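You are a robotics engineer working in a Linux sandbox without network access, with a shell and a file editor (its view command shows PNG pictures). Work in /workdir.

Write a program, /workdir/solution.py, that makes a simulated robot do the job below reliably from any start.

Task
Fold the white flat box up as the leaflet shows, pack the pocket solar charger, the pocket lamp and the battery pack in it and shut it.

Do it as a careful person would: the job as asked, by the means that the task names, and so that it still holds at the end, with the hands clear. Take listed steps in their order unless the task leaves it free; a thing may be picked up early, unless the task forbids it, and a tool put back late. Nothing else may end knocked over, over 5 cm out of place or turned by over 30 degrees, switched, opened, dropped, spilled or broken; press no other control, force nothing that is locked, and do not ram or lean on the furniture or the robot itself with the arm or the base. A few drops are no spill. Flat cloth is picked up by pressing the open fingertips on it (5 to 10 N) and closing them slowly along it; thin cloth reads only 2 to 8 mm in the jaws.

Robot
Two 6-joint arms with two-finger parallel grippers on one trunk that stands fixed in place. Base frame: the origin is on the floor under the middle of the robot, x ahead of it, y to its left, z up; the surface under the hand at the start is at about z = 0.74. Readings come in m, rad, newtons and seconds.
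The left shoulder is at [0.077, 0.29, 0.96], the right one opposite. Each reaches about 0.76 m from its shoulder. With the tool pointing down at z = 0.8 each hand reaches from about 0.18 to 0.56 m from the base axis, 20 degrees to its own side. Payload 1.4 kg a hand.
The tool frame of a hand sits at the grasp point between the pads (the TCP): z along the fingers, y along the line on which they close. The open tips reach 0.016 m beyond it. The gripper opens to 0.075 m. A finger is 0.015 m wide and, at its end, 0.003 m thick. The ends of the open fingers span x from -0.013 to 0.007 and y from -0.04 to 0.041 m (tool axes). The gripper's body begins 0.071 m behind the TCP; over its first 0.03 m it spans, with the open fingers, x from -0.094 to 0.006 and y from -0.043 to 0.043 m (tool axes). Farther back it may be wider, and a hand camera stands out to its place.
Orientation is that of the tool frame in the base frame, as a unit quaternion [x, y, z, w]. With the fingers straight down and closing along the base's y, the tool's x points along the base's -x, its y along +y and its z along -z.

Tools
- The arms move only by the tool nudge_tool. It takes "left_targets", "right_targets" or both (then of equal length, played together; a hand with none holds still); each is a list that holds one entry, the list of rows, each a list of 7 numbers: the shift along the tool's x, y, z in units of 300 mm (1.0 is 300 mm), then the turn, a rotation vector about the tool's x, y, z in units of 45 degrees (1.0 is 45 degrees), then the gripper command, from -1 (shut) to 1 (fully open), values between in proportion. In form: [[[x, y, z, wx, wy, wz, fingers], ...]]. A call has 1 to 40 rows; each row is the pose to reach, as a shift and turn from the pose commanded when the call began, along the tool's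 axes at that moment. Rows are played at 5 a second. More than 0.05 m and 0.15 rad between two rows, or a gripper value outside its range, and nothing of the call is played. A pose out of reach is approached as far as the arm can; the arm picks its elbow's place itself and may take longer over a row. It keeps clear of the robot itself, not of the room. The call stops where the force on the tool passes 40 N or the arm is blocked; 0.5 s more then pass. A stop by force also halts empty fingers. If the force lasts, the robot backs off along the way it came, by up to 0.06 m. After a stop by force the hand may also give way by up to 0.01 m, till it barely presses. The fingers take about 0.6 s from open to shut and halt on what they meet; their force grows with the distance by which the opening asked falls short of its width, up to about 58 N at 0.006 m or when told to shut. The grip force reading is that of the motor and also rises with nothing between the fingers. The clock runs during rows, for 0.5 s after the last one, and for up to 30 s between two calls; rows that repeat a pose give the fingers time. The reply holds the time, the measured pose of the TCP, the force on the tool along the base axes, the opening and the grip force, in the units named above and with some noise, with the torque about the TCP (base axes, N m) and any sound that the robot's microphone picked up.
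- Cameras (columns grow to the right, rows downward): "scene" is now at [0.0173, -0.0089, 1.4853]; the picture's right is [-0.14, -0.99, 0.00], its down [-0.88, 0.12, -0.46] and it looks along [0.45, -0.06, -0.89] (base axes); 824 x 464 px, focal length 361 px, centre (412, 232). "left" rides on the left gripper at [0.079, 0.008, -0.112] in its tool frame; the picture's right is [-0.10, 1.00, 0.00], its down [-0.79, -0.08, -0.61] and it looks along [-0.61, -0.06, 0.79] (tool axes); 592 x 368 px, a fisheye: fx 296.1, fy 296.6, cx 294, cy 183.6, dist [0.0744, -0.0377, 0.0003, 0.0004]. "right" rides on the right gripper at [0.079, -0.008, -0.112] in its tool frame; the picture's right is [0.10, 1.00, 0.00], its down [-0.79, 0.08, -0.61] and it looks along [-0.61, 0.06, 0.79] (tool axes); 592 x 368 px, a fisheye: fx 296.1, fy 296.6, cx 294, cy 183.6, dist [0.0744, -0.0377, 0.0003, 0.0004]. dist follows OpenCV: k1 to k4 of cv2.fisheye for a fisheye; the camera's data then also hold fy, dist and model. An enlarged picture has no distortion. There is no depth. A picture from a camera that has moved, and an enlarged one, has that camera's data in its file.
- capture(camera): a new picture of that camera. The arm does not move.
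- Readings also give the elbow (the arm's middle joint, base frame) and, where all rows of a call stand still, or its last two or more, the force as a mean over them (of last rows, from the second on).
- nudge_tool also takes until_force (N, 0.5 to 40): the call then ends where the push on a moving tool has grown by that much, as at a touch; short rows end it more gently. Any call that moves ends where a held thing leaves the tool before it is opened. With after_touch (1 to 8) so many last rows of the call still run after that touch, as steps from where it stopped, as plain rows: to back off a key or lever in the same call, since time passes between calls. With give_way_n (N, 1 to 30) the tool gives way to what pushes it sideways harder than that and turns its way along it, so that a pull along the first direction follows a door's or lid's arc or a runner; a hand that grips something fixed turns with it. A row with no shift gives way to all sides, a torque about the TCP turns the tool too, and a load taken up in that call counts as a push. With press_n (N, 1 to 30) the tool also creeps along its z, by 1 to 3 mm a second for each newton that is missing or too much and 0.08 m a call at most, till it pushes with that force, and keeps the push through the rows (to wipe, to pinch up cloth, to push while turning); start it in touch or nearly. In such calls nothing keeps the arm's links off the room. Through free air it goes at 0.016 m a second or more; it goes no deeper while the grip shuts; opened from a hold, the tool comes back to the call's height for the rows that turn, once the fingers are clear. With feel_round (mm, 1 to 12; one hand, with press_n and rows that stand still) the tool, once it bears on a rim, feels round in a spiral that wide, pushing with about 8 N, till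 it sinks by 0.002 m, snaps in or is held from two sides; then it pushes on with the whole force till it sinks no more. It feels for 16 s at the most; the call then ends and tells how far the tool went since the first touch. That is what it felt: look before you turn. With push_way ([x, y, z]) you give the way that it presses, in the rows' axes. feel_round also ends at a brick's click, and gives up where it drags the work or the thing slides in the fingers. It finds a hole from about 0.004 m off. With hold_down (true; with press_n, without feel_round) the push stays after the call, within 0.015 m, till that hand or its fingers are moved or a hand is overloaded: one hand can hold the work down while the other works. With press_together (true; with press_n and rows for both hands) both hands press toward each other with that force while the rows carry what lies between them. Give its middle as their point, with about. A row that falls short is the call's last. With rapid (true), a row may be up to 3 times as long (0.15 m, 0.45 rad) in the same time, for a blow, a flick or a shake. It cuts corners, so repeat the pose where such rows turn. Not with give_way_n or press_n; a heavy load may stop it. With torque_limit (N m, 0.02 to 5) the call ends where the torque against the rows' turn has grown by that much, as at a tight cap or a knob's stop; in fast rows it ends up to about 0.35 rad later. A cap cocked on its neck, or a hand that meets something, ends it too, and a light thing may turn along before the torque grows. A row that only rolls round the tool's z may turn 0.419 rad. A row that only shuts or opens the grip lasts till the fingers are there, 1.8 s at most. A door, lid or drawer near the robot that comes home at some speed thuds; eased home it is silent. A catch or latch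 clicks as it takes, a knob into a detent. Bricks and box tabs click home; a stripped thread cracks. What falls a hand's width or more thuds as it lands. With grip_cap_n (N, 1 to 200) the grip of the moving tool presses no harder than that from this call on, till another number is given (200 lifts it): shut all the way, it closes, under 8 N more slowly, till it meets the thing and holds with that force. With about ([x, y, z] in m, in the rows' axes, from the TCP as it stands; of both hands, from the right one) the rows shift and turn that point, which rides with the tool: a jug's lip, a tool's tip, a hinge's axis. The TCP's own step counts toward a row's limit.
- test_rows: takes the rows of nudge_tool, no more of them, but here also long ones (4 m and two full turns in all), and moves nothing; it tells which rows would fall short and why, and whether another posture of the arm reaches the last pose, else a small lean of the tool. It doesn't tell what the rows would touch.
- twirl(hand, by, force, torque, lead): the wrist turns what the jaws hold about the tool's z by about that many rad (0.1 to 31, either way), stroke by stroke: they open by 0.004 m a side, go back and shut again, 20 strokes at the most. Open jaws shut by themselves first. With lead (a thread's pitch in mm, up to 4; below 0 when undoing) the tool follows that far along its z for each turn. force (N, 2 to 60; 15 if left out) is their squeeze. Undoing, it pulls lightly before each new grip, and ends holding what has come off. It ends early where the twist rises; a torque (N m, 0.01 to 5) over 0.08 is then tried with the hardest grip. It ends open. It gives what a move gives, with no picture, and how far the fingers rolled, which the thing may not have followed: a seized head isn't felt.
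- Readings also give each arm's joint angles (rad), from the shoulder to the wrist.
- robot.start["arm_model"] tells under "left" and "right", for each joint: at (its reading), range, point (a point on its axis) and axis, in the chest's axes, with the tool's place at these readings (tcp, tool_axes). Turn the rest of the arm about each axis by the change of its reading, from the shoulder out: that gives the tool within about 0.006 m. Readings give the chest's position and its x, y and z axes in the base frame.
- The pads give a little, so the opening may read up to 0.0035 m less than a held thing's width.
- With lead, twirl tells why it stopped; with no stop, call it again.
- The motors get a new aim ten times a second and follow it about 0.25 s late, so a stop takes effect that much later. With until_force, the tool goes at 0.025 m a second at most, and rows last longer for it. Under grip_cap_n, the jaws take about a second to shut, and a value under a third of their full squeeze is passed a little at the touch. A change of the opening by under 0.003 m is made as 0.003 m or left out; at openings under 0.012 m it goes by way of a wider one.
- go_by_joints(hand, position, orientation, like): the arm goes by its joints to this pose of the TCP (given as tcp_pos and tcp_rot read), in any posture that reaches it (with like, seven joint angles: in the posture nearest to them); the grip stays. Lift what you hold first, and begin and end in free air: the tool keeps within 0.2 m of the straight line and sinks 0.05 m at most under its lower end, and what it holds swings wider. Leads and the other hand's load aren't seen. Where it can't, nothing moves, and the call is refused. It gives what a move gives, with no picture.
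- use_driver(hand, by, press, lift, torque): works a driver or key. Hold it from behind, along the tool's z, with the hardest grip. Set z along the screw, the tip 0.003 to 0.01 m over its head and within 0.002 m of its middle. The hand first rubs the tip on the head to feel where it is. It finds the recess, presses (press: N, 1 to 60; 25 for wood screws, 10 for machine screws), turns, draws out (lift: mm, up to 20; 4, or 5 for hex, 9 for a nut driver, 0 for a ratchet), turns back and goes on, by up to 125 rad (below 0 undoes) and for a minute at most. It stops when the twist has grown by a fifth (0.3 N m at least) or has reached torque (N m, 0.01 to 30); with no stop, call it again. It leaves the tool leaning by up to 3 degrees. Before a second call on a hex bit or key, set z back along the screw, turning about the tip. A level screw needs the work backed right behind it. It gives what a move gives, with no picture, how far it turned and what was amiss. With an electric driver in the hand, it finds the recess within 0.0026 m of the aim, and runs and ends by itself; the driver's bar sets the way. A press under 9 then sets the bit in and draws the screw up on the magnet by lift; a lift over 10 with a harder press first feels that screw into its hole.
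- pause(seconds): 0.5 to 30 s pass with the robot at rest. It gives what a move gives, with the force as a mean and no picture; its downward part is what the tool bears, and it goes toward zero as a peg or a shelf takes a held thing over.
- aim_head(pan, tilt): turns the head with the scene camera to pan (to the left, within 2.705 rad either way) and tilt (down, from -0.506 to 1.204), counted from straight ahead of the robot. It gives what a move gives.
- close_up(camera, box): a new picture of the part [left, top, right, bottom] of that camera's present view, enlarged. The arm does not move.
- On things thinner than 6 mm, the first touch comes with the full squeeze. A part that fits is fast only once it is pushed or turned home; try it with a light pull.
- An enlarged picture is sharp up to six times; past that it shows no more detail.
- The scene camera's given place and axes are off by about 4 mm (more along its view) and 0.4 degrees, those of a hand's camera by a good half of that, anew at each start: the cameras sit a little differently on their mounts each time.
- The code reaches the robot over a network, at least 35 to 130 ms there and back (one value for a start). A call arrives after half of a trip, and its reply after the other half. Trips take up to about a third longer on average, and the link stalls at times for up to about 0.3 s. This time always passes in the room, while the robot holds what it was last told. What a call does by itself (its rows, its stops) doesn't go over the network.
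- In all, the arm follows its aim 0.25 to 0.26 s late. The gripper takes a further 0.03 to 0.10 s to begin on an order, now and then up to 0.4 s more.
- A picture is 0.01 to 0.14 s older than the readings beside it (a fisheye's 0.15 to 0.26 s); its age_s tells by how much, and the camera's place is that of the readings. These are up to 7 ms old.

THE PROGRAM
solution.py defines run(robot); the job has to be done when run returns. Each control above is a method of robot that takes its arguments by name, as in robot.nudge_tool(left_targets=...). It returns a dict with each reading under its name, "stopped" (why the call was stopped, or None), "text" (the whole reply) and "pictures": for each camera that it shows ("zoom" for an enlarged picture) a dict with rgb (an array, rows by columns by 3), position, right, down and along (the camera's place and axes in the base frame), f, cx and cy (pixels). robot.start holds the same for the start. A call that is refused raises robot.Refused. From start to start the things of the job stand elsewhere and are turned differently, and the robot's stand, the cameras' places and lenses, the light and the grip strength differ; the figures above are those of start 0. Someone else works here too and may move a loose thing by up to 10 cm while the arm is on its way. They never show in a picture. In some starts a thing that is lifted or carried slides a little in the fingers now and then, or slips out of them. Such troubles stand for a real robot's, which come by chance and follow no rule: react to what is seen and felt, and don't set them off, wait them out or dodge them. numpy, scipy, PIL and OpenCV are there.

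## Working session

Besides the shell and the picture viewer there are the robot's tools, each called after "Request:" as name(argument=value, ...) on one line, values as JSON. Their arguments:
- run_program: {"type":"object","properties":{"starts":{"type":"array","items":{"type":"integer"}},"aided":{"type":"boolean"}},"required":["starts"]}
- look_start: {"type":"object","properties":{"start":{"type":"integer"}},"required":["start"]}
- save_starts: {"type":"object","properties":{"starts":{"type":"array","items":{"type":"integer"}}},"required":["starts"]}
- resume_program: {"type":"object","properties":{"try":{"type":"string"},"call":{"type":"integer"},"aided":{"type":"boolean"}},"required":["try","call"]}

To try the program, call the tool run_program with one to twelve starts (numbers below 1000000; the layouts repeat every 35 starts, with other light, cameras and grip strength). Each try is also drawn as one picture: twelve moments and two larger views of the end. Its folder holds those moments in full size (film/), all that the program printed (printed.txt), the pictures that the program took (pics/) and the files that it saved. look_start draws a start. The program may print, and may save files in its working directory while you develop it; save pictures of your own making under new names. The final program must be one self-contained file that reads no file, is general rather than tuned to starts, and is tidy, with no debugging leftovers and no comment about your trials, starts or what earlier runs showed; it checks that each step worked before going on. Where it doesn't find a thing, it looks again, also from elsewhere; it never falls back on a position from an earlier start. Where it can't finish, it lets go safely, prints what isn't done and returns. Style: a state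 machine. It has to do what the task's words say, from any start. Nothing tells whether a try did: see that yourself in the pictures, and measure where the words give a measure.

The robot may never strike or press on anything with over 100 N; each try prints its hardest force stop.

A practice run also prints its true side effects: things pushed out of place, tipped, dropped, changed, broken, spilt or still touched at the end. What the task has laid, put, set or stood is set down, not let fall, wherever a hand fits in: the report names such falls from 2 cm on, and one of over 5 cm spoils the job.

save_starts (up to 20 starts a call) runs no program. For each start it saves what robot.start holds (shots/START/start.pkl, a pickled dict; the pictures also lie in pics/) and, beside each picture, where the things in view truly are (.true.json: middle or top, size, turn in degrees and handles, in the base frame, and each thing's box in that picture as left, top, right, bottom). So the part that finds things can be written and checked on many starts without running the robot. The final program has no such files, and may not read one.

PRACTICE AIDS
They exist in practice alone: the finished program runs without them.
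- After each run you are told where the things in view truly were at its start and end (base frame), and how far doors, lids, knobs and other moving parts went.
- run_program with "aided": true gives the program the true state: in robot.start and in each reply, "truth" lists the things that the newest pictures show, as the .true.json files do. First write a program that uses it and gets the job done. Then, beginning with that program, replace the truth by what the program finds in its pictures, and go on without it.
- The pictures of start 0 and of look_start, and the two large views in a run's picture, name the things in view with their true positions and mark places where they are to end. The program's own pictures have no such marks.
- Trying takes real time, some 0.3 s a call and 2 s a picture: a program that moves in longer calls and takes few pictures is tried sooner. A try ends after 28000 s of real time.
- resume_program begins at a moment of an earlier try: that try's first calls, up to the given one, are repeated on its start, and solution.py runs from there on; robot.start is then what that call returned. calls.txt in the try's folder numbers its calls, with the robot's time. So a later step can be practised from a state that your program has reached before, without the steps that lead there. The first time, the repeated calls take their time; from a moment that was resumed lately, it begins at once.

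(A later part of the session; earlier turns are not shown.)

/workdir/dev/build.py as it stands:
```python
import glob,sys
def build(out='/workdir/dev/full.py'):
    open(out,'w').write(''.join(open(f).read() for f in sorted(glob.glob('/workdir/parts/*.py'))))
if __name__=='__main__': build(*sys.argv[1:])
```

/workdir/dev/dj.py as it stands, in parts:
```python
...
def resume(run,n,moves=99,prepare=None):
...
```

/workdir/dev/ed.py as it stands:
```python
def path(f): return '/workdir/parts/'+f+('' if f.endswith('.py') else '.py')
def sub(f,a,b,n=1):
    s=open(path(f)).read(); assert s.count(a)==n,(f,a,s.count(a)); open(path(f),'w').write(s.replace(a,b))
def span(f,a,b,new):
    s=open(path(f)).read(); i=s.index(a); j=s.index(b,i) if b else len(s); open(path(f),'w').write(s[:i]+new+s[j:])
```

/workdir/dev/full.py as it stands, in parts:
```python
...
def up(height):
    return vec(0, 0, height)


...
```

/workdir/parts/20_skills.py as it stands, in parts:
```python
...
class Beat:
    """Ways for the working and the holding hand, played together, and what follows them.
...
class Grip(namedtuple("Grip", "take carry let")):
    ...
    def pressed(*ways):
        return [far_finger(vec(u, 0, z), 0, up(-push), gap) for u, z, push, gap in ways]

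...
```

```bash
cd /workdir; cat parts/20_skills.py
```

```text
# ---------------------------------------------------------------------------------------------------- the skills
# A skill is a list of beats in the frame of the box. One hand works and the other may hold.

class Beat:
    """Ways for the working and the holding hand, played together, and what follows them.

    step: the longest stride. settle: the hands are in free air and correct their place. wait: seconds for a crease
    to take its set. jaws: the least and the most that the moved hand's jaws must read. leave: that hand goes to rest.
    when: a test of the hands and the moved arm, without which the beat is left out.
    """

    def __init__(self, work=(), hold=(), step=45, settle=False, wait=0, jaws=None, leave=False, when=None):
        self.ways = ([Way(*w) for w in work], [Way(*w) for w in hold])
        self.step, self.settle, self.wait, self.jaws = step, settle, wait, jaws
        self.leave, self.when = leave, when

    def but(self, work, hold):
        return Beat(work, hold, self.step, self.settle, self.wait, self.jaws, self.leave, self.when)


def clicked(hands, _):
    return hands.clicked


def not_clicked(hands, _):
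    return not hands.clicked


def lagging(_, arm):
    """Whether friction holds the fingertip back from where it is pushed along the table."""
    return (arm.aim.p - arm.tip()[0]) @ unit(arm.aim.force * (1, 1, 0)) > 3.5


def within(frame, beats):
    return [b.but(*map(frame.ways, b.ways)) for b in beats]


def on_side(side, beats):
    """Skills are written for the box's right side (-1) and mirrored for its left (1)."""
    return within(Frame(0, 0, 0, side), beats)


def by_holder(beats):
    return [b.but(*b.ways[::-1]) for b in beats]


def to_follow(beats):
    """Beats that count when a place is chosen for a skill, but are left to the next skill."""
    return [Beat(*beat.ways, leave=beat.leave, when=lambda *_: False) for beat in beats]


def still(rows, gap=None, force=(0, 0, 0)):
    return [(None, None, gap, force)] * rows


def drop(R, gap, down=(0, 0, -1)):
    """How far the lowest corner of the fingers lies under their middle."""
    return max(down @ R @ (x, y, 0) for x in (-13, 7) for y in (-gap / 2 - 3, gap / 2 + 3))


def set_of(bent):
    """The angle that a crease springs back to."""
    return 0.62 * (bent - 12)


CARD, DOUBLE_WALL, EAR = (1.0, 4.5), (8.1, 12.5), (36.8, 41)
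LIGHTLY = 7.4


class Grip(namedtuple("Grip", "take carry let")):
    """The beats that take hold of something, the pose that carries it, and the beats that let it go."""

    def slant(self):
        return round(np.degrees(np.arccos(min(-self.carry.R[2, 2], 1))))


def grip_on_side(side, grip):
    return Grip(on_side(side, grip.take), Frame(0, 0, 0, side).ways([grip.carry])[0], on_side(side, grip.let))


def ear_grip(R):
    """One fingertip pushes against the edge of the flat back ear, which puts the other just over the slit beside it."""
    def outer_finger(v, z, lean, force=(0, 0, 0)):
        return vec(74 + 12 * R[0, 2], v, z + drop(R, 0)) + rx(lean) @ vec(0, 20, 0), rx(lean) @ R, 40, force

    p = vec(74, -119.8, drop(R, 0))
    take = [Beat([outer_finger(-147, 90, 8), outer_finger(-147, 12, 8)], settle=True),
            Beat([outer_finger(-147, 0, 8, up(-push)) for push in range(4)], step=4),
            Beat([outer_finger(-131, 0, 8, (0, 1.8, -2.5))], step=3),
            *[Beat([outer_finger(-131, 0, 8, (0, push, -1.5))] * 2, when=lagging) for push in (1.9, 2.7, 3.8, 5.2)],
            Beat([outer_finger(-130, 0, 4, (0, 1.8, -4)), outer_finger(-129, 0, 1.5, (0, 1.8, -7))]
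                 + [outer_finger(-129, 0, -1, (0, 1.5, -10))] * 3 + still(3, 35.5, up(-8)), jaws=EAR)]
    return Grip(take, Way(p + up(1), R, 35.5, up(-1)), [Beat([(p, None, 42), (), (), (p + up(90),)])])


def wall_grip(u, v, R, jaws):
    """A pinch on an upright wall of the tray."""
    p, shut = vec(u, v, 27), LIGHTLY * (jaws == DOUBLE_WALL)
    take = [Beat([(p + up(70), R, 36), (p + up(32),)], settle=True), Beat([(p,)] + still(4, shut), step=16, jaws=jaws)]
    return Grip(take, Way(p + up(1.5), R, shut), [Beat([(p,), ()] + still(3, 36) + [(p + up(70),)])])


def ear_grips(sides):
    return [grip_on_side(side, ear_grip(tool(heading, tilt)))
            for side in sides for heading in (0, 180) for tilt in (12, 28, 3, 42)]


def side_grips(sides):
    return [grip_on_side(side, wall_grip(0, -97, tool(heading, tilt), CARD))
            for side in sides for heading in (0, 180) for tilt in (5, 28)]


def front_grips():
    return [wall_grip(-53, v, tool(heading, tilt), DOUBLE_WALL)
            for v in (-60, 60) for heading in (-90, 90) for tilt in (5, 28)]


def pinch_fold(start, top, heading, tilt):
    """Bend a pinched panel, whose crease is the x axis and which lies toward -y when flat, and let it go."""
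    def at(angle, gap=0, push=2):
        return (0, -16 * cosd(angle), 1.5 + 16 * sind(angle)), tool(heading, tilt, 90 - angle), gap, up(-push)

    def arc(a, b):
        return np.linspace(a, b, int(abs(b - a) / 15) + 2)[1:]

    rest = set_of(top) + 2
    return [Beat([at(a) for a in arc(start, top)], wait=2.5),
            Beat([at(a, 0, 1) for a in arc(top, rest)] + [at(rest, 0, 0), at(rest, 30, 0), ()]
                 + [((0, -60 * cosd(rest), 60 * sind(rest)),), ((0, -60 * cosd(rest), 100),)])]


def prise_side(R):
    """Lift a flat side by its back ear. The outer finger then holds the ear down while the inner leaves the slit."""
    crease, grip = vec(0, -96.5, 1.5), ear_grip(R)

    def rolled(a):
        return crease + rx(-a) @ (grip.carry.p - crease - up(1)), rx(-a) @ R, grip.carry.gap, up(-1)

    def in_slit(a, z, gap):
        return vec(74, -99.5, z) + rx(-a) @ vec(0, -gap / 2, drop(R, 0)), rx(-a) @ R, gap

    return grip.take + [
        Beat([rolled(a) for a in (0, 13, 26, 39, 52)], wait=2),
        Beat([in_slit(52, 2, gap) for gap in (41, 41, 41, 36, 31, 27, 27)]),
        Beat([in_slit(a, z, 27) for a, z in ((40, 2), (30, 2), (20, 2), (10, 4), (10, 4), (0, 8), (0, 8), (-8, 12))]),
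        Beat([in_slit(-8, 60, 27)], step=25)]


def fold_side(heading, tilt, holder, flat):
    """With the floor held down, get under a side and push it far enough over to stand."""
    floor, crease, R = vec(-30, 55, 3), vec(0, -96.5, 1.5), tool(heading, tilt, 35)
    holder, low = ry(tilt * cosd(heading)) @ rx(-22) @ tool(holder), 3 + drop(R, 0)

    def pushed(a, push):
        n = vec(0, sind(a), cosd(a))
        return crease + 33 * vec(0, -cosd(a), sind(a)) - 4.5 * n, R, 0, push * n

    return (prise_side(tool(heading, tilt)) if flat else []) + [
        Beat([((0, -165, 85), tool(heading, tilt, 15), 0), ((0, -165, low + 6), R)],
             [(floor + (0, 30, 95), holder, 0), (floor + up(12),)], settle=True),
        Beat([((0, -160, low),)], [(floor,), (floor, None, 0, (0, -2, -12))], step=4),
        Beat([((0, -131, low),)] + [pushed(a, 3) for a in range(30, 140, 15)] + [pushed(150, p) for p in (7, 11, 14)],
             step=12, wait=4.5),
        Beat([pushed(a, 0) for a in (145, 120, 90)] + [((0, -125, 40),), ((0, -125, 95), tool(heading, tilt, 15))],
             [(floor,), (floor,), (floor + (0, 30, 95),)], step=25)]


def fold_ears(grip, angles, tilt):
    """With the other side held, take each ear by its faces and turn it round its crease. End -1 is the front."""
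    beats = by_holder(grip.take + [Beat([(*grip.carry[:3], up(-5))])])
    for end, start in angles.items():
        def at(a, gap, z=27):
            along = vec(end * cosd(a), sind(a), 0)
            return vec(end * 53.2, -97, z) + 36 * along, tool(90 + end * (90 + a), tilt), gap

        beats += [Beat([at(start, 40, 90), at(start, 40, 58)], settle=True),
                  Beat([at(start, 40)] + still(4, 0), step=16, jaws=CARD),
                  Beat([at(a, 0) for a in np.linspace(start, 152, 14)[1:]], wait=4),
                  Beat([at(a, 0) for a in (136, 120, 105, 90)] + [at(90, 24)] * 3 + [at(90, 24, 90)])]
    return beats + by_holder(grip.let)


def roll_front(wall, bend, grip, tilt, press):
    """Raise the front wall, roll its top and the inner wall over the ears and squeeze the tabs up to their slots.

    The wall starts at the angle wall, with the inner wall bent against it by bend. The finger nearer to the lid
    does the rolling. It backs off once, so that the ears, which the roll pushes inward, spring back. A wall that
    has been rolled before is set upright by the other finger.
    """
    def hand(lean):
        return ry(-lean) @ tool(-90, tilt)

    def far_finger(p, lean, force, gap):
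        return p - (gap / 2 + 1.5) * vec(cosd(lean), 0, sind(lean)), hand(lean), gap, force

    def rolled(a, b, gap, off=0):
        r, push, lean = (np.interp(a + b, (58, 88, 120, 140, 180), along)
                         for along in ((31.5, 24.5, 27, 29, 32), (2.6, 3, 5, 5.5, 6), (30, 30, 26, 24, 4)))
        n = vec(sind(a + b), 0, cosd(a + b))
        p = vec(-56.5 - 48.5 * cosd(a) - r * cosd(a + b), 0, 1.5 + 48.5 * sind(a) + r * sind(a + b))
        return far_finger(p - (2.5 + off) * n, lean, push * n * (off == 0), gap)

    def pressed(*ways):
        return [far_finger(vec(u, 0, z), 0, up(-push), gap) for u, z, push, gap in ways]

    def near_finger(a, lean, gap, off=0):
        n = vec(sind(a), 0, cosd(a))
        p = vec(-56.5 - 34 * cosd(a), 0, 1.5 + 34 * sind(a)) - (2 + off) * n
        return p + gap / 2 * vec(cosd(lean), 0, sind(lean)), hand(lean), gap, 2.5 * n * (off == 0)

    def seat(gap):
        stroke = [((-53, 0, low + 14 - 4 * k), None, gap, up(-3.5 * k)) for k in (0, 1, 2, 3, 4, 4)]
        return Beat(still(2) + [((-53, 0, low + 14), None, 16)] * 3 + stroke, when=not_clicked)

    floor, holder = vec(12, 0, 3) + 12 * unit(press[:, 0] * (1, 1, 0)), ry(30) @ press
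    graze, low, edge = 3 + drop(hand(35), 0), 7 + drop(hand(0), 0), vec(-49, 0, 49)
    flat, jaws = wall + bend < 18, 44 * (rolled(wall, bend, 44, 18)[0][2] > 22)
    rise = [rolled(a, bend, jaws) for a in (12, 24, 36, 48, 58) if a > wall]
    roll = [Beat(rise or [rolled(wall, bend, jaws)], step=14),
            Beat([rolled(max(wall, 60 + gap / 20), bend, max(gap, jaws)) for gap in (8, 16, 25, 34, 44)]),
            Beat([rolled(max(wall, a), bend, 44) for a in (73, 86)] + [rolled(90, max(bend, 10), 44)], step=8),
            Beat([rolled(92, max(bend, b), 44 + b / 20) for b in (28, 48, 70, 90, 90)], step=6),
            Beat(pressed((-23, 42, 8, 48), *[(-23, 38, 9, 48)] * 3), step=6),
            Beat(pressed((-29, 52, 4, 48), *[(-33, 55, 3, 48)] * 2), step=6),
            Beat(pressed((-23, 44, 7, 46), (-21, 34, 8, 43)), step=4)]
    if flat:
        begin = by_holder(grip.take) + [
            Beat([((-180, -15, 100), hand(35), 0), ((-178, -15, 20),)], [(grip.carry.p + up(38),)], settle=True),
            Beat([((-170, -15, graze),), ((-138, -10, graze),)], step=10),
            Beat((), [grip.carry], step=10)] + by_holder(grip.let)
    elif wall + bend < 135:
        p, R = rolled(wall, bend, jaws, 18)[:2]
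        begin = [Beat([(p + (-25, 0, 60), R, jaws), (np.maximum(p, (-np.inf, 0, 12)),)], settle=True)]
    else:
        p, R = near_finger(wall, 36, 56, 9)[:2]
        begin = [Beat([(p - 70 * R[:, 2], R, 56), (p - 30 * R[:, 2],)], settle=True)]
        roll = [Beat([(p,)] + [near_finger(a, 36, 56) for a in (wall, 45 + wall / 2, 90)], step=8),
                Beat([near_finger(90, lean, gap) for lean, gap in ((24, 52), (12, 46), (0, 42))], step=6)]
    return begin + within(Frame(5 * flat, 0, 0), [
        Beat((), [(floor + (15, 0, 85), holder, 0), (floor + up(10),)], settle=not flat),
        Beat((), [(floor,), (floor, None, 0, (-4, 0, -20))], step=4),
        *roll,
        Beat(pressed((-20, 26, 9, 41), (-20, 20, 9, 40)), step=4),
        Beat(pressed((-23, 16, 7, 35), (-27, 12, 6, 30))
             + [((gap / 2 - 58, 0, low), None, gap, up(-5)) for gap in (25, 20, 15, 15)], step=4, jaws=(0, 21)),
        *[seat(gap) for gap in (9.4, 8.8, 8.2, 7.6, 9.2, 8.4, 0, 9.6, 9, 8.4, 7.8, 7)],
        Beat(still(2) + [((-53, 0, low + 8), None, 24)] * 3 + [((-53, 0, 80),)]),
        Beat((), [(floor,), (floor + (20, 0, 90),)], leave=True),
        Beat([(edge + up(25), tool(-90 + 50 * np.sign(tilt), tilt), 0), (), (edge + up(5),)], when=clicked),
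        Beat([(edge,), (edge, None, 0, up(-24)), ()], step=4, when=clicked),
        Beat([(edge,), (edge + up(50),)], step=20, when=clicked)])


def fold_edge(grip, crease, top, heading, tilt):
    """One hand lifts the tray, so that the other gets a wing or the flap between its jaws and can bend it."""
    R = tool(heading, tilt, 42)
    low = 4.5 + drop(R, 54)
    beats = [Beat([((0, -62, 95), tool(heading, tilt, 20), 54), ((0, -58, low), R)], settle=True),
             Beat([((0, -12, low),)], step=12),
             Beat([(None, None, gap) for gap in (40, 28, 16, 0, 0)], jaws=(1, 16)),
             Beat([((0, -16 * sind(42), 1.5 + 16 * cosd(42)),)], step=8)]
    reach, slide, close, lower = within(crease, beats)
    return (by_holder(grip.take)
            + [reach.but(reach.ways[0], [(grip.carry.p + up(27),)]), slide, close,
               lower.but(lower.ways[0], [(grip.carry.p - up(2),)]), Beat((), grip.let[0].ways[0], leave=True)]
            + within(crease, pinch_fold(48, top, heading, tilt)))


def on_lid(a, r, v, depth):
    """A point r from the lid's crease and depth under the lid, with the back wall up and the lid bent by a."""
    return vec(56.5, v, 46.5) + r * vec(-sind(a), 0, cosd(a)) + depth * into_lid(a)


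def into_lid(a):
    return vec(-cosd(a), 0, -sind(a))


def down_lid(a):
    return vec(sind(a), 0, -cosd(a))


def astride(a, v, push, squeeze=0, bear=0, gap=62, roll=18):
    """One finger on the lid at v, the other down beside its right wing. Bearing on the crease keeps the tray put."""
    R = turn(np.radians(roll) * down_lid(a)) @ tool(0, 55 - 0.6 * a)
    return on_lid(a, 68, v, -3) + R[:, 1] * gap / 2, R, gap, push * into_lid(a) + bear * down_lid(a) + (0, squeeze, 0)


def raise_lid(state, flap, tilt, plate_lean):
    """Raise the back wall and the lid, and squeeze the wings in between the sides."""
    back_crease, wall, holder = vec(56.5, 0, 1.5), vec(-15, 96.5, 35), tool(180, 54)

    def behind(lean):
        return ry(lean) @ tool(-90, tilt)

    def by_flap(a, gap, out=0):
        p = vec(148.1, 0, 0) + (17 + out) * vec(cosd(flap), 0, sind(flap))
        return back_crease + ry(-a) @ p, behind(90 - flap - a), gap, ry(-a) @ up(1.5 * (a > 0))

    def under_lid(a):
        n = vec(-sind(a), 0, cosd(a))
        return back_crease + (110 * cosd(a), -50, 110 * sind(a)) - 5 * n, behind(40), 0, 1.5 * n

    def plate(a, v, squeeze=0):
        R = turn(-np.radians(np.interp(v, (95, 118), (14, 2))) * down_lid(a)) @ tool(180, plate_lean)
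        return on_lid(a, 64, v, 16), R, 0, squeeze * ((0, -1, 0) + 0.5 * down_lid(a))

    away = -holder[:, 2]
    over_wall = [(wall + 30 * away + up(50), holder, 30), (wall + 30 * away,)]
    hold_wall = Beat((), [(wall,)] + still(4, 0) + still(2, 0, up(-9)), step=12, jaws=CARD)
    behind_lid = (on_lid(12, 66, -50, -3), behind(40), 0, 2 * into_lid(12))
    lift = [((180, -50, 14),)] + [under_lid(a) for a in (15, 30, 45, 60, 75, 90)]
    beyond = [((250, -50, 140), behind(30), 0), ((250, -50, 14), behind(40))]
    if state == "open":
        beats = [
            Beat([(by_flap(0, 36, 45)[0] + up(40), behind(90 - flap), 36), by_flap(0, 36, 34)], over_wall, settle=True),
            hold_wall,
            Beat([by_flap(0, 36)] + [by_flap(0, 0)] * 4, jaws=CARD),
            Beat([by_flap(a, 0) for a in (12, 24, 36, 50)], step=30, wait=1.5),
            Beat([by_flap(36, 0), by_flap(26, 0)] + [by_flap(26, 36)] * 3 + [by_flap(26, 36, 45)] + beyond, step=35)]
    elif state == "half raised":
        beats = [Beat(beyond, over_wall, settle=True), hold_wall]
    else:
        beats = [Beat([((120, -50, 200), behind(40), 0), ((120, -50, 105),)], over_wall, settle=True), hold_wall]
    return beats + [
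        Beat(lift * (state != "raised") + [behind_lid], step=20),
        Beat([astride(24, -52, 2, gap=gap, roll=-6) for gap in (0, 20, 40, 62)], step=20),
        Beat([astride(30, -52, 2.5, 0, 1)], wait=3),
        Beat([astride(26, -52, 1.5, 0, 1)],
             [(wall,)] + still(3, 24) + [(wall + 30 * away,), ((-50, 118, 76), plate(26, 118)[1])]),
        Beat((), [((-50, 124, 80), None, 0)] * 2),
        Beat((), [plate(26, 120)], step=20, settle=True),
        Beat([astride(26, -40, 1.5, 2, 1)] + [astride(28, -30, 2, 4.2, 2)] * 2,
             [plate(26, 107, 2)] + [plate(28, 96, 4.2)] * 2, step=6),
        *[Beat([astride(a, -29, 3, 5, 2)], [plate(a, 95, 5)], step=4) for a in (36, 45, 54, 62)],
        Beat([astride(64, -40, 3.5), astride(66, -52, 3.5)], [plate(62, 107), plate(62, 118)], step=10),
        Beat([astride(79, -52, 4, 0, 1)], [((-45, 125, 80),), ((-45, 135, 130),)], step=10, wait=3),
        Beat((), [()], leave=True),
        Beat([astride(50, -52, 0), ((20, -85, 150),)], step=12, leave=True)]


def tuck_flap(top, front):
    """One hand steadies the lid while the other bends the flap under it. They lead it in behind the front wall.

    First a fingertip goes up along the front wall, to lift a flap that has gone down outside it.
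    """
    def press(a, push, off=0):
        return on_lid(a, 72, -10, -1.5 - drop(top, 0, into_lid(a)) - off), top, 0, push * into_lid(a)

    def tuck(a, bend, r, push, clear=3):
        p = on_lid(a, 103, 10, 0) + r * vec(-sind(a + bend), 0, cosd(a + bend)) - clear * into_lid(a + bend)
        return np.maximum(p, (-np.inf, 0, 55)), front, 0, push * into_lid(min(a + bend, 172))

    bends = (80, 25, 0), (95, 27, 1.5), (115, 29, 3), (134, 30, 4), (134, 30, 4)
    lift = [((u, 10, z), None, 0, (push, 0, 0)) for u, z, push in ((-60, 22, 0.7), (-60, 50, 0.7), (-55, 58, 0), (-51, 70, 0))]
    return [Beat([(press(46, 0, 15)[0] + up(45), top, 0), press(46, 0, 15)],
                 [((-110, 10, 130), front, 0), ((-92, 10, 22),)], settle=True),
            Beat([press(46, 0), press(55, 0)], step=8),
            Beat((), lift, step=7),
            Beat([press(55, 1.5)], [((-84, 10, 74),), tuck(55, 55, 22, 0, 14)], step=15),
            Beat([press(55, push) for push in (1.5, 1.5, 2, 2.5, 2.5)], [tuck(55, *bent) for bent in bends], step=4, wait=2),
            *[Beat([press(a - 2, 3)], [tuck(a, bend, r, 4)], step=4)
              for a, bend, r in ((66, 132, 28), (73, 128, 22), (81, 120, 12))],
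            Beat((), [((-80, 10, 66),), ((-100, 10, 120),)], leave=True),
            Beat([press(85, 3), press(90, 4), (None, None, 0, (-2, 0, -7.5))], step=6, wait=3),
            Beat([press(90, 0), press(90, 0, 90)], step=20)]
```

```bash
cd /workdir; for s in 212 215 220; do echo "--- $s"; sed -E 's/ w([0-9]+)\.[0-9]/ w\1/g' runs/180_start$s/trace.txt | awk '/^== /{p=($0~/^== ..\/?.?.?[0-9]* /)?p:p} {print}' | grep -n "^==" ; done; ls runs/181_start220 runs/181_start220/film
```

```text
--- 212
10:== Hr(357,-98,11) #72 t110 [ 417.  -117.5   70.7] 
19:== rs/r5 #84 t141 [ 360.  -102.5   10.5] 15
36:== Hr(479,-42,-27) #109 t200 [ 359.  -102.5   13. ] 
43:== Sl42:b(620,200) #120 t220 [477.  -45.5 -26.7] 
52:== ls/l5 #136 t245 [477.5 -45.5 -26.7] 16
69:== Hl(434,-83,31) #162 t306 [473.5 -43.  -29.3] 
76:== le/l12 #173 t329 [434. -89.  31.] 8
92:== Hl(474,-29,-39) #201 t400 [434.  -89.   30.8] 
99:== re/r7 #212 t424 [476.  -31.  -38.7] 7
115:== Hr(416,-112,62) #240 t497 [475.5 -32.  -38.5] 
122:== li/r8 #251 t523 [ 420.  -108.    61.2] 23
151:== lw/l15 #286 t597 [422.5 -99.5  61.5] 30
164:== f/l19 #307 t641 [ 426.5 -101.5   60.8] 16
177:== Hr(402,-161,121) #328 t684 [ 422.5 -101.    61. ] 
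184:== rw/l17 #339 t709 [ 406.  -158.   120.9] 16
197:== sc/r20 #360 t755 [ 407.  -159.   123.5] 
207:== l/l11 #377 t781 [ 407.5 -159.5  123.7] 
217:== bp/l12 #394 t808 [ 407.5 -159.5  123.7] 
227:== Hr(368,-60,74) #410 t837 [ 407.5 -159.5  123.7] 
234:== l/l6 #420 t864 [367.  -62.   73.2] 24
258:== l/l6 #453 t939 [361.  -64.5  75.5] 56
--- 215
10:== Sr42:l(440,-440) #72 t107 [456.5 -92.    4.8] 
19:== Hl(396,-52,-5) #88 t139 [456.5 -92.    4.8] 
29:== rs/r9 #101 t166 [392.5 -53.5  -5.8] 17
45:== ls/l8 #125 t222 [393.5 -51.   -3.3] 16
61:== Hr(395,-115,25) #150 t279 [395.  -55.   -5.3] 
68:== le/l11 #160 t301 [ 396.5 -109.5   25. ] 8
84:== Sr46:s(320,-440) #187 t374 [ 395.5 -109.    25. ] 
87:== recover #192
90:== Sr15:s(300,-420) #196 t398 [ 395.5 -109.    25. ] 
99:== Hl(436,31,-55) #212 t436 [ 395.5 -109.    25. ] 
106:== re/r18 #223 t460 [434.5  29.  -54.8] 11
122:== li/l8 #251 t530 [435.   29.5 -55. ] 4
152:== rw/r18 #287 t610 [435.5  20.5 -55.7] 35
165:== Sl30:b(620,200) #308 t650 [437.   22.5 -53.7] 
174:== Sl42:b(300,-280) #324 t684 [437.   22.  -53.5] 
183:== Hl(417,2,57) #340 t722 [437.   22.  -53.5] 
190:== lw/l20 #352 t755 [420.5   2.5  56.7] 30
203:== f/l5 #373 t795 [420.5   0.5  54.8] 4
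216:== sc/r20 #394 t842 [414.   -2.   54.7] 
226:== l/r20 #411 t873 [414.   -2.   54.7] 
236:== bp/r20 #428 t902 [414.   -2.   54.7] 
246:== l/l6 #444 t930 [414.   -2.   54.7] 32
270:== l/l6 #477 t1006 [410.   -1.   56.3] 56
--- 220
10:== Sl42:b(580,100) #70 t108 [ 399.5 -137.  -148.5] 
19:== Hr(440,-157,-178) #85 t134 [ 399.5 -137.  -148.3] 
29:== ls/r7 #98 t159 [ 435.  -159.5 -178.8] 5
49:== Sr0:s(280,-420) #126 t216 [ 430.  -160.5 -178.3] 
58:== Hr(430,-140,162) #141 t249 [ 429.5 -160.5 -178.3] 
67:== rs/l10 #153 t272 [ 436.  -145.5  163.3] 4
84:== Hr(436,-106,-146) #178 t326 [ 435.5 -145.5  164.3] 
91:== re/l10 #188 t347 [ 437.  -106.  -145.7] 2
107:== Sr15:l(420,-440) #214 t414 [ 437. -107. -146.] 
110:== recover #220
113:== Hr(397,-27,134) #225 t441 [ 437. -107. -146.] 
120:== le/r9 #236 t464 [397.  -31.5 134.1] 3
136:== li/r4 #263 t530 [396.  -32.5 134.1] 31
161:== recover #291
164:== li/r8 #298 t609 [388.  -40.5 135.1] 33
178:== recover #317
182:== li/r8 #326 t663 [388.  -41.  135.3] 33
196:== recover #345
199:== li/r8 #353 t715 [388.5 -41.5 135.1] 33
213:== recover #372
runs/181_start220:
calls.txt
ck
film
film.png
pics
printed.txt
solution.py
trace.txt

runs/181_start220/film:
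00_0s.png
01_36s.png
02_61s.png
03_107s.png
04_135s.png
05_192s.png
06_256s.png
07_362s.png
08_450s.png
09_625s.png
10_694s.png
11_717s.png
```

```bash
cd /workdir; cat parts/15_box.py; cat parts/25_play.py
```

```text
# ---------------------------------------------------------------------------------------------------- the box

Panel = namedtuple("Panel", "parent pivot axis outline")
SIDES = {-1: "right", 1: "left"}


def both_halves(half):
    return half + [(u, -v) for u, v in half[::-1]]


def make_panels():
    """The blank as it lies flat. Each panel turns up about its crease, and parents come before their children."""
    panels = {
        "floor": Panel(None, (0, 0), (0, 0), both_halves([(-56.5, 96.5), (56.5, 96.5)])),
        "front wall": Panel("floor", (-56.5, 0), (0, 1), both_halves([(-101.5, 97.8), (-61.5, 97.8), (-56.5, 96.5)])),
        "wall top": Panel("front wall", (-101.5, 0), (0, 1), both_halves([(-108.4, 93.2), (-101.5, 93.2)])),
        "inner wall": Panel("wall top", (-108.4, 0), (0, 1), both_halves(
            [(-150.3, 35.5), (-153.3, 37.8), (-153.3, 68.6), (-150.3, 71), (-150.3, 90.5), (-108.4, 93.2)])),
        "back wall": Panel("floor", (56.5, 0), (0, -1), both_halves([(56.5, 96.1), (101.5, 96.1)])),
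        "lid": Panel("back wall", (101.5, 0), (0, -1), both_halves([(101.5, 92), (204.6, 92)])),
        "flap": Panel("lid", (204.6, 0), (0, -1), both_halves([(204.6, 87), (241.5, 75.2)]))}
    for side, name in SIDES.items():
        def half(*outline):
            return [(u, side * v) for u, v in outline[::side]]

        wall = name + " side"
        panels[wall] = Panel("floor", (0, side * 96.5), (side, 0),
                             half((-53.5, 96.5), (-53.5, 141.5), (53.5, 141.5), (53.5, 96.5)))
        panels[name + " front ear"] = Panel(wall, (-53.2, 0), (0, 1), half(
            (-53.2, 100.2), (-110.8, 100.2), (-110.8, 129.5), (-91.5, 139.5), (-53.2, 139.5)))
        panels[name + " back ear"] = Panel(wall, (53.2, 0), (0, -1), half(
            (53.2, 139.5), (85.5, 139.5), (105, 129.5), (105, 100.2), (53.2, 100.2)))
        panels[name + " wing"] = Panel("lid", (0, side * 92), (side, 0), half(
            (108, 92), (109.5, 99), (113.8, 106), (122.5, 114.2), (133.2, 121.1), (148.2, 128.7), (183, 128.7), (197.5, 92)))
    return panels


PANELS = make_panels()
FLAT = dict.fromkeys(PANELS, 0.0)
SLOTS = [[(u, side * v) for u, v in ((-51.5, 34.8), (-46.8, 34.8), (-46.8, 71.4), (-51.5, 71.4))] for side in SIDES]
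THICKNESS = 3.0


def hinges(angles):
    """For each panel, the turn and the shift that take it from the flat blank to its folded place."""
    moves = {None: (np.eye(3), np.zeros(3))}
    for name, panel in PANELS.items():
        R, t = moves[panel.parent]
        step, pivot = turn(np.radians(angles[name]) * vec(*panel.axis, 0)), vec(*panel.pivot, THICKNESS / 2)
        moves[name] = R @ step, t + R @ (pivot - step @ pivot)
    return moves


def outlines(angles, height=THICKNESS / 2):
    """The corners of each panel in the box's frame. Height 0 is the card's outer face."""
    moves = hinges(angles)
    return {name: np.insert(np.array(panel.outline, float), 2, height, 1) @ moves[name][0].T + moves[name][1]
            for name, panel in PANELS.items()}


def footprint(angles):
    """Points all along the panels' outlines."""
    points = np.concatenate([np.linspace(a, b, int(np.linalg.norm(b - a) / 30) + 2)
                             for outline in outlines(angles).values() for a, b in zip(outline, np.roll(outline, -1, 0))])
    return points[np.unique(np.round(points / 12), axis=0, return_index=True)[1]]


Item = namedtuple("Item", "size colour strength slot")
ITEMS = {"solar charger": Item((70, 48, 16), (0, 1, 0), 0.07, -51),
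         "lamp": Item((70, 34, 18), (1, 1, 0), 0.45, 5),
         "battery pack": Item((69, 38, 19), (0, 0, 1), 0.3, 56)}


def block(size, margin=0):
    """Points around the foot and the top of a thing that lies on the table."""
    u, v = size[0] / 2 + margin, size[1] / 2 + margin
    outline = both_halves([(-u, 1), (-u, v - 3), (3 - u, v), (-u / 3, v), (u / 3, v), (u - 3, v), (u, v - 3), (u, 1)])
    return np.array([(*p, z) for p in outline for z in (2, size[2] - 1)])


def item_grip(size, tilt, heading, skew=None):
    """A grip on a thing that lies along its frame's x axis. With a skew it is a stretch for the thing's near end."""
    width, slack = size[0 if heading % 180 else 1], abs(skew or 0) * 0.8
    R = tool(heading + (skew or 0), tilt)
    u, z = (9 - tilt / 4, 4 + max(drop(R, 0) - 2, 0)) if skew is None else (10, 6 + drop(R, 0))
    p, wide = rz(heading) @ vec(u, (skew or 0) * -0.14, z), min(width + 22 + slack, 75)
    take = [Beat([(p + up(75), R, wide), (p + up(40),)], settle=True),
            Beat([(p,)] + still(4, width - 5), step=12, jaws=(width - 4.5, width + 2.5 + slack))]
    return Grip(take, Way(p + up(28), R, width - 5),
                [Beat([(p + up(12),), (p + up(2 if skew is None else 0),), ()], step=8),
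                 Beat(still(3, min(width + 7 + slack, 75)) + [(p + up(75),)], step=25)])


# ---------------------------------------------------------------------------------------------------- the hands

class Hands(Body):
    """Plays skills, and finds ways through free air between them."""

    def __init__(self, robot):
        super().__init__(robot)
        self.room = None

    def sweep(self, hand, q, stops, gap):
        """Fingertip poses along which the joints turn evenly from stop to stop, never dipping between them."""
        arm, ways = self.arms[hand], []
        for stop in stops:
            goal, low = arm.posture(stop.p, stop.R)[0], min(arm.true_tip(q)[0][2], stop.p[2])
            for share in np.linspace(0, 1, int(abs(goal - q).max() / 0.12) + 2)[1:-1]:
                p, R = arm.true_tip(q + share * (goal - q))
                ways.append(Way(np.maximum(p, (-np.inf, -np.inf, low)), R, gap))
            ways.append(Way(stop.p, stop.R, gap))
            q = goal
        return ways

    def route(self, hand, goal, over=110):
        """The ways from where a hand is to a pose, over the things on the table and clear of the other arm."""
        arm, other = self.arms[hand], self.arms[OTHER[hand]].figure()
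        here = arm.aim
        if np.linalg.norm((goal.p - here.p)[:2]) < 40 and np.linalg.norm(turn_of(here.R.T @ goal.R)) < 0.5:
            return [goal]
        ends = [Way(np.maximum(w.p, (-np.inf, -np.inf, over)), w.R) for w in (here, goal)]
        ends = [high if arm.posture(high.p, high.R)[1] > 1 else w for high, w in zip(ends, (here, goal))]
        first, last = arm.posture(ends[0].p, here.R)[0], arm.posture(*ends[1][:2])[0]

        def midway(share, rise=0, pull=0, swerve=0):
            p, R = arm.true_tip(first + share * (last - first) + swerve)
            return Way(np.maximum(p, (-np.inf, -np.inf, over)) + up(rise) - pull * unit((p - arm.points[0]) * (1, 1, 0)), R)

        bends = itertools.product((((0.25, 0.75), 0), ((0.25, 0.75), 60), ((0.45, 0.95), 30), ((0.05, 0.55), 30)),
                                  (50, 100, 0, 160, 220, -50))
        swerves = np.random.default_rng(0).normal(size=(200, 6)) * np.linspace(0.15, 0.5, 200)[:, None]
        detours = itertools.chain([[]], ([midway(share, rise, pull) for share in shares] for (shares, rise), pull in bends),
                                  ([midway(share, swerve=swerve) for share in (0.2, 0.7)] for swerve in swerves),
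                                  [[arm.rest()]])
        best = None
        for tried, detour in enumerate(detours):
            ways = [Way(ends[0].p, here.R)] + self.sweep(hand, first, detour + ends[1:], goal.gap)
            p, R = np.array([w.p for w in ways]), np.array([w.R for w in ways])
            _, joints, corners = arm.posture(p, R)
            balls, slack = arm.balls(p, R, 50, corners), joints.min() - min(joints[0], joints[-1], 0)
            room = min(apart(balls, other).min() - 10, 10 * slack if slack > -0.3 else -np.inf,
                       self.room.clearance(balls).min() if self.room else np.inf)
            if best is None or room > best[0] + 3:
                best = room, ways
            if best[0] > (12 if tried < 24 else 0):
                break
        if best[0] < -15:
            raise Trouble("the %s hand finds no free way" % hand)
        return best[1] + [goal]

    def go(self, hand, goal):
        self.move({hand: self.route(hand, goal)})
        self.arms[hand].anchor()
        self.arms[hand].parked = False

    def stand_aside(self, hand):
        for swing in (35, 78):
            self.go(hand, self.arms[hand].aside(swing))

    def park(self, *hands):
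        for hand in hands or HANDS:
            arm = self.arms[hand]
            if arm.aim.p[2] > 310:
                self.go(hand, arm.aside(40))
            if not arm.parked:
                self.go(hand, arm.rest())
                arm.parked = True

    def let_go(self):
        """Wherever the hands are: stop pushing, open what they hold and draw them back."""
        busy = {h: arm for h, arm in self.arms.items() if not arm.parked}
        for arm in busy.values():
            arm.restart()
        if busy:
            self.move({h: [Way()] * 2 + [Way(gap=max(arm.gap, arm.width + 24 * (arm.width > 0.8)))] * 4
                       for h, arm in busy.items()})
        for hand in 2 * sorted(busy, key=lambda h: -busy[h].aim.p[2]):
            with contextlib.suppress(Trouble):
                self.draw_back(hand)

    def draw_back(self, hand):
        p, R = self.arms[hand].aim[:2]
        if p[2] < 95:
            back = p - 35 * R[:, 2]
            self.move({hand: [Way(back), Way(np.maximum(back, (-np.inf, -np.inf, 100)))]}, 20)
        self.park(hand)

    def play(self, beats, worker, check=None):
        """Play a skill. The check is made as soon as a hand has settled over its work."""
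        for beat in beats:
            ways = {h: w for h, w in zip((worker, OTHER[worker]), beat.ways) if w}
            arm = self.arms[next(iter(ways))]
            if beat.when and not beat.when(self, arm):
                continue
            for hand, (first, *_) in ways.items():
                if self.arms[hand].parked:
                    self.go(hand, first)
            self.move(ways, beat.step)
            if beat.settle:
                self.settle(list(ways))
                if check:
                    check = check()
            if beat.wait:
                self.wait(beat.wait)
            if beat.jaws and not beat.jaws[0] <= arm.width <= beat.jaws[1]:
                raise Trouble("the %s jaws read %.1f mm" % (arm.name, arm.width))
            if beat.leave:
                self.park(arm.name)
```

```bash
cd /workdir; T(){ sed -E 's/ w([0-9]+)\.[0-9]/ w\1/g' runs/$1/trace.txt | cut -c1-150; }; T 180_start212 | sed -n 122,150p; T 180_start220 | sed -n 136,178p
```

```text
== li/r8 #251 t523 [ 420.  -108.    61.2] 23
  agree #256 0.94
  0 #256 l(19 98 58) F(1 1 1) w36  
  1 #257 l(19 98 27) F(-0 1 0) w2 ls 90 
  2 #261 l(19 96 67) F(1 2 0) w2 r(-177 17 19) F(1 1 -1) w0 ls 80 box(-1 1 0|10)
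  3 #262 l(23 98 66) F(-2 0 0) w2 r(-141 11 4) F(2 1 2) w0  box(6 2 1|10)
  4 #263 l(24 99 28) F(-1 -0 -1) w2 r(-141 11 4) F(1 0 2) w0 ls 92 fw 7 wt 3 iw 3 box(6 1 1|2)
  5 #264 l(22 97 94) F(-0 4 0) w36 r(-141 11 4) F(1 -0 0) w0 ls 86 fw 2 box(8 2 0|2)
  6 #265 l(20 14 11) F(-0 -2 1) w0 r(-141 11 4) F(-0 1 0) w0  box(9 1 0|2)
  7 #266 l(20 16 -3) F(-4 -1 -20) w0 r(-141 11 4) F(-0 0 -1) w0 fw 5 box(9 1 0|0)
  8 #267 l(20 16 -3) F(-3 -0 -20) w0 r(-101 10 69) F(3 -2 -0) w0 fw 46 wt 10 iw 8 box(9 1 0|0)
  9 #268 l(20 16 -3) F(-4 -0 -19) w0 r(-107 3 65) F(1 -0 1) w43 fw 60 wt 6 iw 6 box(9 1 0|0)
  10 #269 l(20 16 -3) F(-3 -1 -20) w0 r(-62 2 70) F(2 -2 -1) w43 fw 90 box(9 1 0|0)
  11 #270 l(20 16 -3) F(-4 0 -19) w0 r(-37 -0 51) F(0 -0 -4) w46 lfe 96 wt 64 iw 13 rfe 96 box(9 1 0|0)
  12 #271 l(20 16 -3) F(-3 -0 -20) w0 r(-38 -0 32) F(-1 -0 -6) w46 ls 90 lfe 93 wt 98 rs 90 rfe 93 box(9 1 0|0)
  13 #272 l(20 16 -3) F(-3 0 -20) w0 r(-53 -0 54) F(-2 -1 -2) w46 ls 86 lfe 88 fw 72 wt 85 iw 7 rs 85 rfe 87 box(9 1 0|0)
  14 #273 l(20 16 -3) F(-4 -1 -20) w0 r(-34 -1 26) F(2 0 -12) w39 ls 91 lfe 92 fw 84 iw 42 rs 92 rfe 94 box(9 1 0|0)
  15 #274 l(20 16 -3) F(-4 -1 -19) w0 r(-42 -1 10) F(-0 1 -4) w16 ls 88 fw 89 wt 78 iw 90 rs 88 rfe 90 box(9 1 0|0)
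  16 #275 l(20 16 -3) F(-3 -1 -19) w0 r(-46 -2 5) F(0 -1 -10) w10 wt 70 iw 109 box(9 1 0|0)
  17 #276 l(20 15 -3) F(-4 -0 -20) w0 r(-46 -3 9) F(-1 -1 -12) w9  box(8 2 0|0)
   TEXT 277 heard: click, click
  18 #277 l(19 15 -3) F(-4 -1 -20) w0 r(-47 -4 10) F(1 -0 -13) w9 wt 82 iw 98 box(8 2 0|0)
  28 #278 l(19 15 -3) F(-4 0 -20) w0 r(-49 -4 82) F(-1 0 2) w24  box(8 2 0|0)
  29 #280 r(-48 -3 81) F(0 -0 -1) w24  box(8 2 0|0)
  30 #281 r(-43 1 55) F(1 -0 0) w0  box(8 2 0|0)
  31 #282 r(-44 -1 46) F(2 -0 -0) w0 wt 84 iw 95 box(8 2 0|0)
  32 #283 r(-45 2 98) F(-1 2 1) w0  box(8 2 0|0)
  agree #285 0.95
  seen #286 [422.5 -99.5  61.5] fw86 wt96/84 iw93 
== li/r4 #263 t530 [396.  -32.5 134.1] 31
  agree #268 0.97
  0 #268 l(20 97 57) F(-1 1 -0) w36  
  1 #269 l(18 98 29) F(1 1 -2) w2 ls 89 
  2 #273 l(20 97 68) F(-0 -0 0) w2 r(-178 15 19) F(-1 0 0) w0 ls 79 box(0 1 -1|10)
  3 #274 l(21 97 68) F(-1 0 -0) w2 r(-141 10 6) F(2 1 1) w0  box(2 2 -1|11)
  4 #275 l(20 97 30) F(-2 0 -3) w2 r(-142 9 5) F(1 0 1) w0 ls 91 fw 8 wt 4 iw 3 box(1 0 -1|1)
  5 #276 l(18 98 95) F(-1 1 0) w36 r(-142 9 5) F(1 -0 1) w0 ls 84 fw 2 wt 2 box(6 -0 -1|2)
  6 #277 l(16 13 9) F(-1 0 -1) w0 r(-142 9 5) F(1 1 1) w0  box(7 0 -1|1)
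  7 #278 l(18 12 -2) F(-6 1 -21) w0 r(-142 9 5) F(1 -0 1) w0 fw 4 box(7 -0 -1|0)
  8 #279 l(18 11 -2) F(-6 0 -21) w0 r(-104 4 71) F(5 0 -1) w0 fw 46 wt 9 iw 8 box(7 -0 -1|0)
  9 #280 l(18 11 -2) F(-6 1 -20) w0 r(-109 3 64) F(1 -2 -0) w44 fw 57 box(7 -0 -1|0)
  10 #281 l(18 11 -2) F(-7 -0 -20) w0 r(-63 1 67) F(3 2 0) w44 fw 91 lfe 90 rfe 90 box(7 -0 -1|0)
  11 #282 l(18 12 -2) F(-5 -0 -20) w0 r(-41 1 51) F(0 2 -6) w47 wt 67 lfe 101 rfe 100 iw 13 box(7 -0 -1|0)
  12 #283 l(18 11 -2) F(-5 1 -20) w0 r(-42 2 35) F(1 1 -8) w47 ls 91 rs 91 wt 99 lfe 94 rfe 94 box(7 0 -1|0)
  13 #284 l(18 11 -2) F(-6 1 -20) w0 r(-53 1 54) F(1 0 -2) w47 ls 87 fw 79 rs 87 wt 85 lfe 88 rfe 88 iw 6 box(7 0 -1|0)
  14 #285 l(17 12 -2) F(-5 0 -18) w0 r(-32 15 3) F(-1 2 -1) w40 ls 90 fw 87 rs 90 wt 87 iw 47 box(7 0 -1|0)
   STOP 286 stopped in row 8 (right hand): the held thing left the tool; the commanded pose is now the
  15 #287 l(18 10 -2) F(-3 1 -17) w0 r(-43 14 2) F(-1 -2 -5) w16 fw 89 wt 72 iw 101 box(7 0 -1|0)
  16 #288 l(17 10 -2) F(-2 0 -15) w0 r(-44 20 -0) F(0 1 -12) w10 iw 108 box(7 0 -1|0)
  17 #289 l(17 10 -2) F(-1 0 -15) w0 r(-46 10 12) F(-1 -2 -17) w10  box(7 0 -1|0)
   STOP 290 stopped in row 2 (right hand): the force on the tool passed its limit at 40 N (the reading
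   STOP 291 stopped in row 21 (left hand): the arm was blocked; the commanded pose is now the measured
  18 #291 l(7 13 5) F(-1 1 1) w0 r(-48 14 4) F(-0 1 -0) w8  box(5 -0 -1|0)
TROUBLE #291 stopped in row 21 (left hand): the arm was blocked; the commanded pose is now the measured one
== recover #291
  agree #297 0.96
  seen #298 [388.  -40.5 135.1] fw54/80 wt54 iw61 
== li/r8 #298 t609 [388.  -40.5 135.1] 33
  agree #303 0.95
  0 #303 r(-80 -0 63) F(-1 -1 0) w44 ls 85 fw 52 rs 86 wt 53 lfe 86 iw 63 
  1 #308 l(11 -12 13) F(1 0 -0) w0 r(-79 -0 63) F(1 0 0) w44  
  2 #309 l(17 -11 -2) F(-6 0 -20) w0 r(-79 -1 63) F(-0 -1 1) w44  
  3 #310 l(17 -12 -2) F(-4 -0 -19) w0 r(-70 8 43) F(1 -0 -9) w44 ls 90 fw 54 rs 90 wt 56 lfe 89 iw 66 
  4 #311 l(17 -12 -2) F(-5 -0 -20) w0 r(-70 8 44) F(1 -0 -6) w44  
  5 #312 l(17 -12 -2) F(-4 -1 -18) w0 r(-69 8 46) F(2 -2 -13) w44  
  6 #313 l(17 -12 -2) F(-5 -1 -20) w0 r(-70 8 46) F(1 -3 -10) w47 rfe 91 
  7 #314 l(17 -12 -2) F(-4 -0 -19) w0 r(-67 8 47) F(4 -2 -16) w47 wt 54 lfe 94 rfe 94 iw 69 
  8 #315 l(17 -12 -2) F(-5 -0 -21) w0 r(-60 8 51) F(2 -0 0) w47 ls 88 rs 88 rfe 91 iw 66 
  9 #316 l(17 -12 -2) F(-5 1 -20) w0 r(-59 10 33) F(2 -4 -16) w43 wt 42 lfe 87 rfe 86 iw 80 
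  10 #317 l(17 -12 -2) F(-5 -1 -19) w0 r(-62 10 32) F(1 -6 -17) w42 fw 51 
TROUBLE #317 the right jaws read 42.8 mm
== recover #317
```

View /workdir/runs/181_start220/film/10_694s.png

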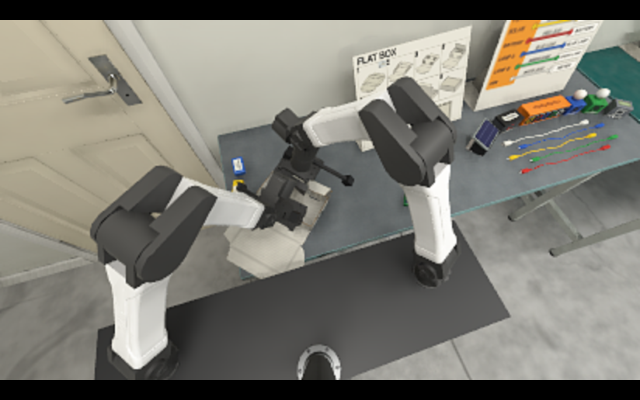

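```bash
cd /workdir/dev; cat > t0.py <<'EOF'
from ed import *
sub('20_skills','''            Beat(pressed((-23, 44, 7, 46), (-21, 34, 8, 43)), step=4)]
''','''            Beat(pressed((-23, 44, 7, 46), (-21, 34, 8, 43)), step=4),
            Beat(pressed((-20, 26, 9, 41), (-20, 20, 9, 40)), step=4),
            Beat(pressed((-23, 16, 7, 35), (-27, 12, 6, 30)) + squeezed(25, 20, 15, 15), step=4, jaws=(0, 21))]
''')
sub('20_skills','''        roll = [Beat([(p,)] + [near_finger(a, 36, 56) for a in (wall, 45 + wall / 2, 90)], step=8),
                Beat([near_finger(90, lean, gap) for lean, gap in ((24, 52), (12, 46), (0, 42))], step=6)]
''','''        push = np.interp(bend, (85, 115), (6, 3))
        roll = [Beat([(p,)] + [near_finger(a, 36, 56) for a in (wall, 45 + wall / 2, 90)], step=8),
                Beat([near_finger(90, lean, gap) for lean, gap in ((24, 50), (12, 42), (0, 36))], step=6),
                Beat(pressed((-25, 32, push, 34), (-29, 27, push, 30)), step=4),
                Beat(pressed((-35, 22, push + 1, 24), (-40, 17, push + 2, 19)), step=4),
                Beat(squeezed(15, 15), step=4, jaws=(0, 21))]
''')
sub('20_skills','''        *roll,
        Beat(pressed((-20, 26, 9, 41), (-20, 20, 9, 40)), step=4),
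        Beat(pressed((-23, 16, 7, 35), (-27, 12, 6, 30))
             + [((gap / 2 - 58, 0, low), None, gap, up(-5)) for gap in (25, 20, 15, 15)], step=4, jaws=(0, 21)),
''','''        *roll,
''')
sub('20_skills','''    def near_finger(a, lean, gap, off=0):
''','''    def squeezed(*gaps):
        return [((gap / 2 - 58, 0, low), None, gap, up(-5)) for gap in gaps]

    def near_finger(a, lean, gap, off=0):
''')
EOF
python3 t0.py; cd /workdir; python3 dev/build.py; cat > solution.py <<'EOF'
import sys; sys.path.insert(0,'/workdir/dev')
from dj import *
def run(robot):
    resume('180_start220',298,moves=1)(robot)
EOF
```

```text
(no output)
```

Request:
resume_program(try="180_start220", call=298, aided=true)

```text
start 220: the program ran to its end; ended at 678 s after 31 calls; force stops 0; side effects: none; picture: runs/183_start220/film.png
truly, at the start (base frame, m): white flat box middle [0.401, -0.139, 0.741], turned 122.0 degrees; pocket solar charger middle [0.273, 0.037, 0.748], turned -132.0 degrees; white flat box inside top [0.4, -0.14, 0.743], turned 122.0 degrees; pocket lamp middle [0.422, 0.102, 0.749], turned 75.0 degrees; battery pack middle [0.606, 0.047, 0.749], turned -133.0 degrees; white flat box back wall middle [0.334, -0.181, 0.741], turned to -0.0 degrees (shut 90.0, open 0.0); white flat box lid middle [0.271, -0.219, 0.741], turned to -0.0 degrees (shut 90.0, open 0.0); white flat box left back ear middle [0.396, -0.282, 0.741], turned to 0.0 degrees (shut 90.0, open 0.0); white flat box left side middle [0.464, -0.241, 0.741], turned to 0.0 degrees (shut 90.0, open 0.0); white flat box right back ear middle [0.272, -0.079, 0.741], turned to 0.0 degrees (shut 90.0, open 0.0); white flat box left lid wing middle [0.325,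 -0.313, 0.741], turned to 0.0 degrees (shut 90.0, open 0.0); white flat box front wall middle [0.469, -0.098, 0.741], turned to -0.0 degrees (shut 90.0, open 0.0); white flat box right side middle [0.339, -0.038, 0.741], turned to 0.0 degrees (shut 90.0, open 0.0); white flat box right lid wing middle [0.212, -0.129, 0.741], turned to 0.0 degrees (shut 90.0, open 0.0); white flat box lid flap middle [0.211, -0.256, 0.741], turned to 0.0 degrees (shut 90.0, open 0.0); white flat box wall top middle [0.491, -0.084, 0.741], turned to -0.0 degrees (shut 90.0, open 0.0)
truly, at the end (base frame, m): white flat box middle [0.39, -0.044, 0.741], turned 45.0 degrees; pocket solar charger middle [0.283, -0.421, 0.748], turned -30.0 degrees; white flat box inside top [0.389, -0.042, 0.743], turned 45.0 degrees; pocket lamp middle [0.487, 0.111, 0.749], turned 76.0 degrees; battery pack middle [0.579, 0.094, 0.749], turned -90.0 degrees; white flat box right lid wing middle [0.356, 0.143, 0.742], turned to 0.7 degrees (shut 90.0, open 0.0); box leaflet middle [0.632, -0.535, 0.873], turned -85.0 degrees; white flat box left front ear middle [0.38, -0.13, 0.765], turned to 89.6 degrees (shut 90.0, open 0.0); white flat box left side middle [0.322, -0.112, 0.764], turned to 88.8 degrees (shut 90.0, open 0.0); white flat box lid flap middle [0.233, 0.114, 0.742], turned to 0.1 degrees (shut 90.0, open 0.0); red plug middle [0.277, -0.832, 0.746], turned 0.0 degrees
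truly, parts that move: white flat box back wall turns from 90 (shut) to 0 (open) degrees: -0 at the start, -0 to 0.1 on the way, 0 at the end; white flat box lid turns from 90 (shut) to 0 (open) degrees: -0 at the start, -0 to -0 on the way, -0 at the end; white flat box left back ear turns from 90 (shut) to 0 (open) degrees: 0 at the start, 0 to 87.1 on the way, 87.1 at the end; white flat box left side turns from 90 (shut) to 0 (open) degrees: 0 at the start, 0 to 88.8 on the way, 88.8 at the end; white flat box right back ear turns from 90 (shut) to 0 (open) degrees: 0 at the start, 0 to 87.2 on the way, 87.1 at the end; white flat box left lid wing turns from 90 (shut) to 0 (open) degrees: 0 at the start, 0 to 0 on the way, 0 at the end; white flat box front wall turns from 90 (shut) to 0 (open) degrees: -0 at the start, -0 to 90 on the way, 89.4 at the end; white flat box right side turns from 90 (shut) to 0 (open) degrees: 0 at the start, 0 to 88.8 on the way, 88.8 at the end
li/r8 [fw89 wt117/82 iw91/97] Not done: bend up the right wing; bend up the left wing; bend up the flap; pack the solar charger; pack the lamp; pack the battery pack; shut the lid.
t675
```

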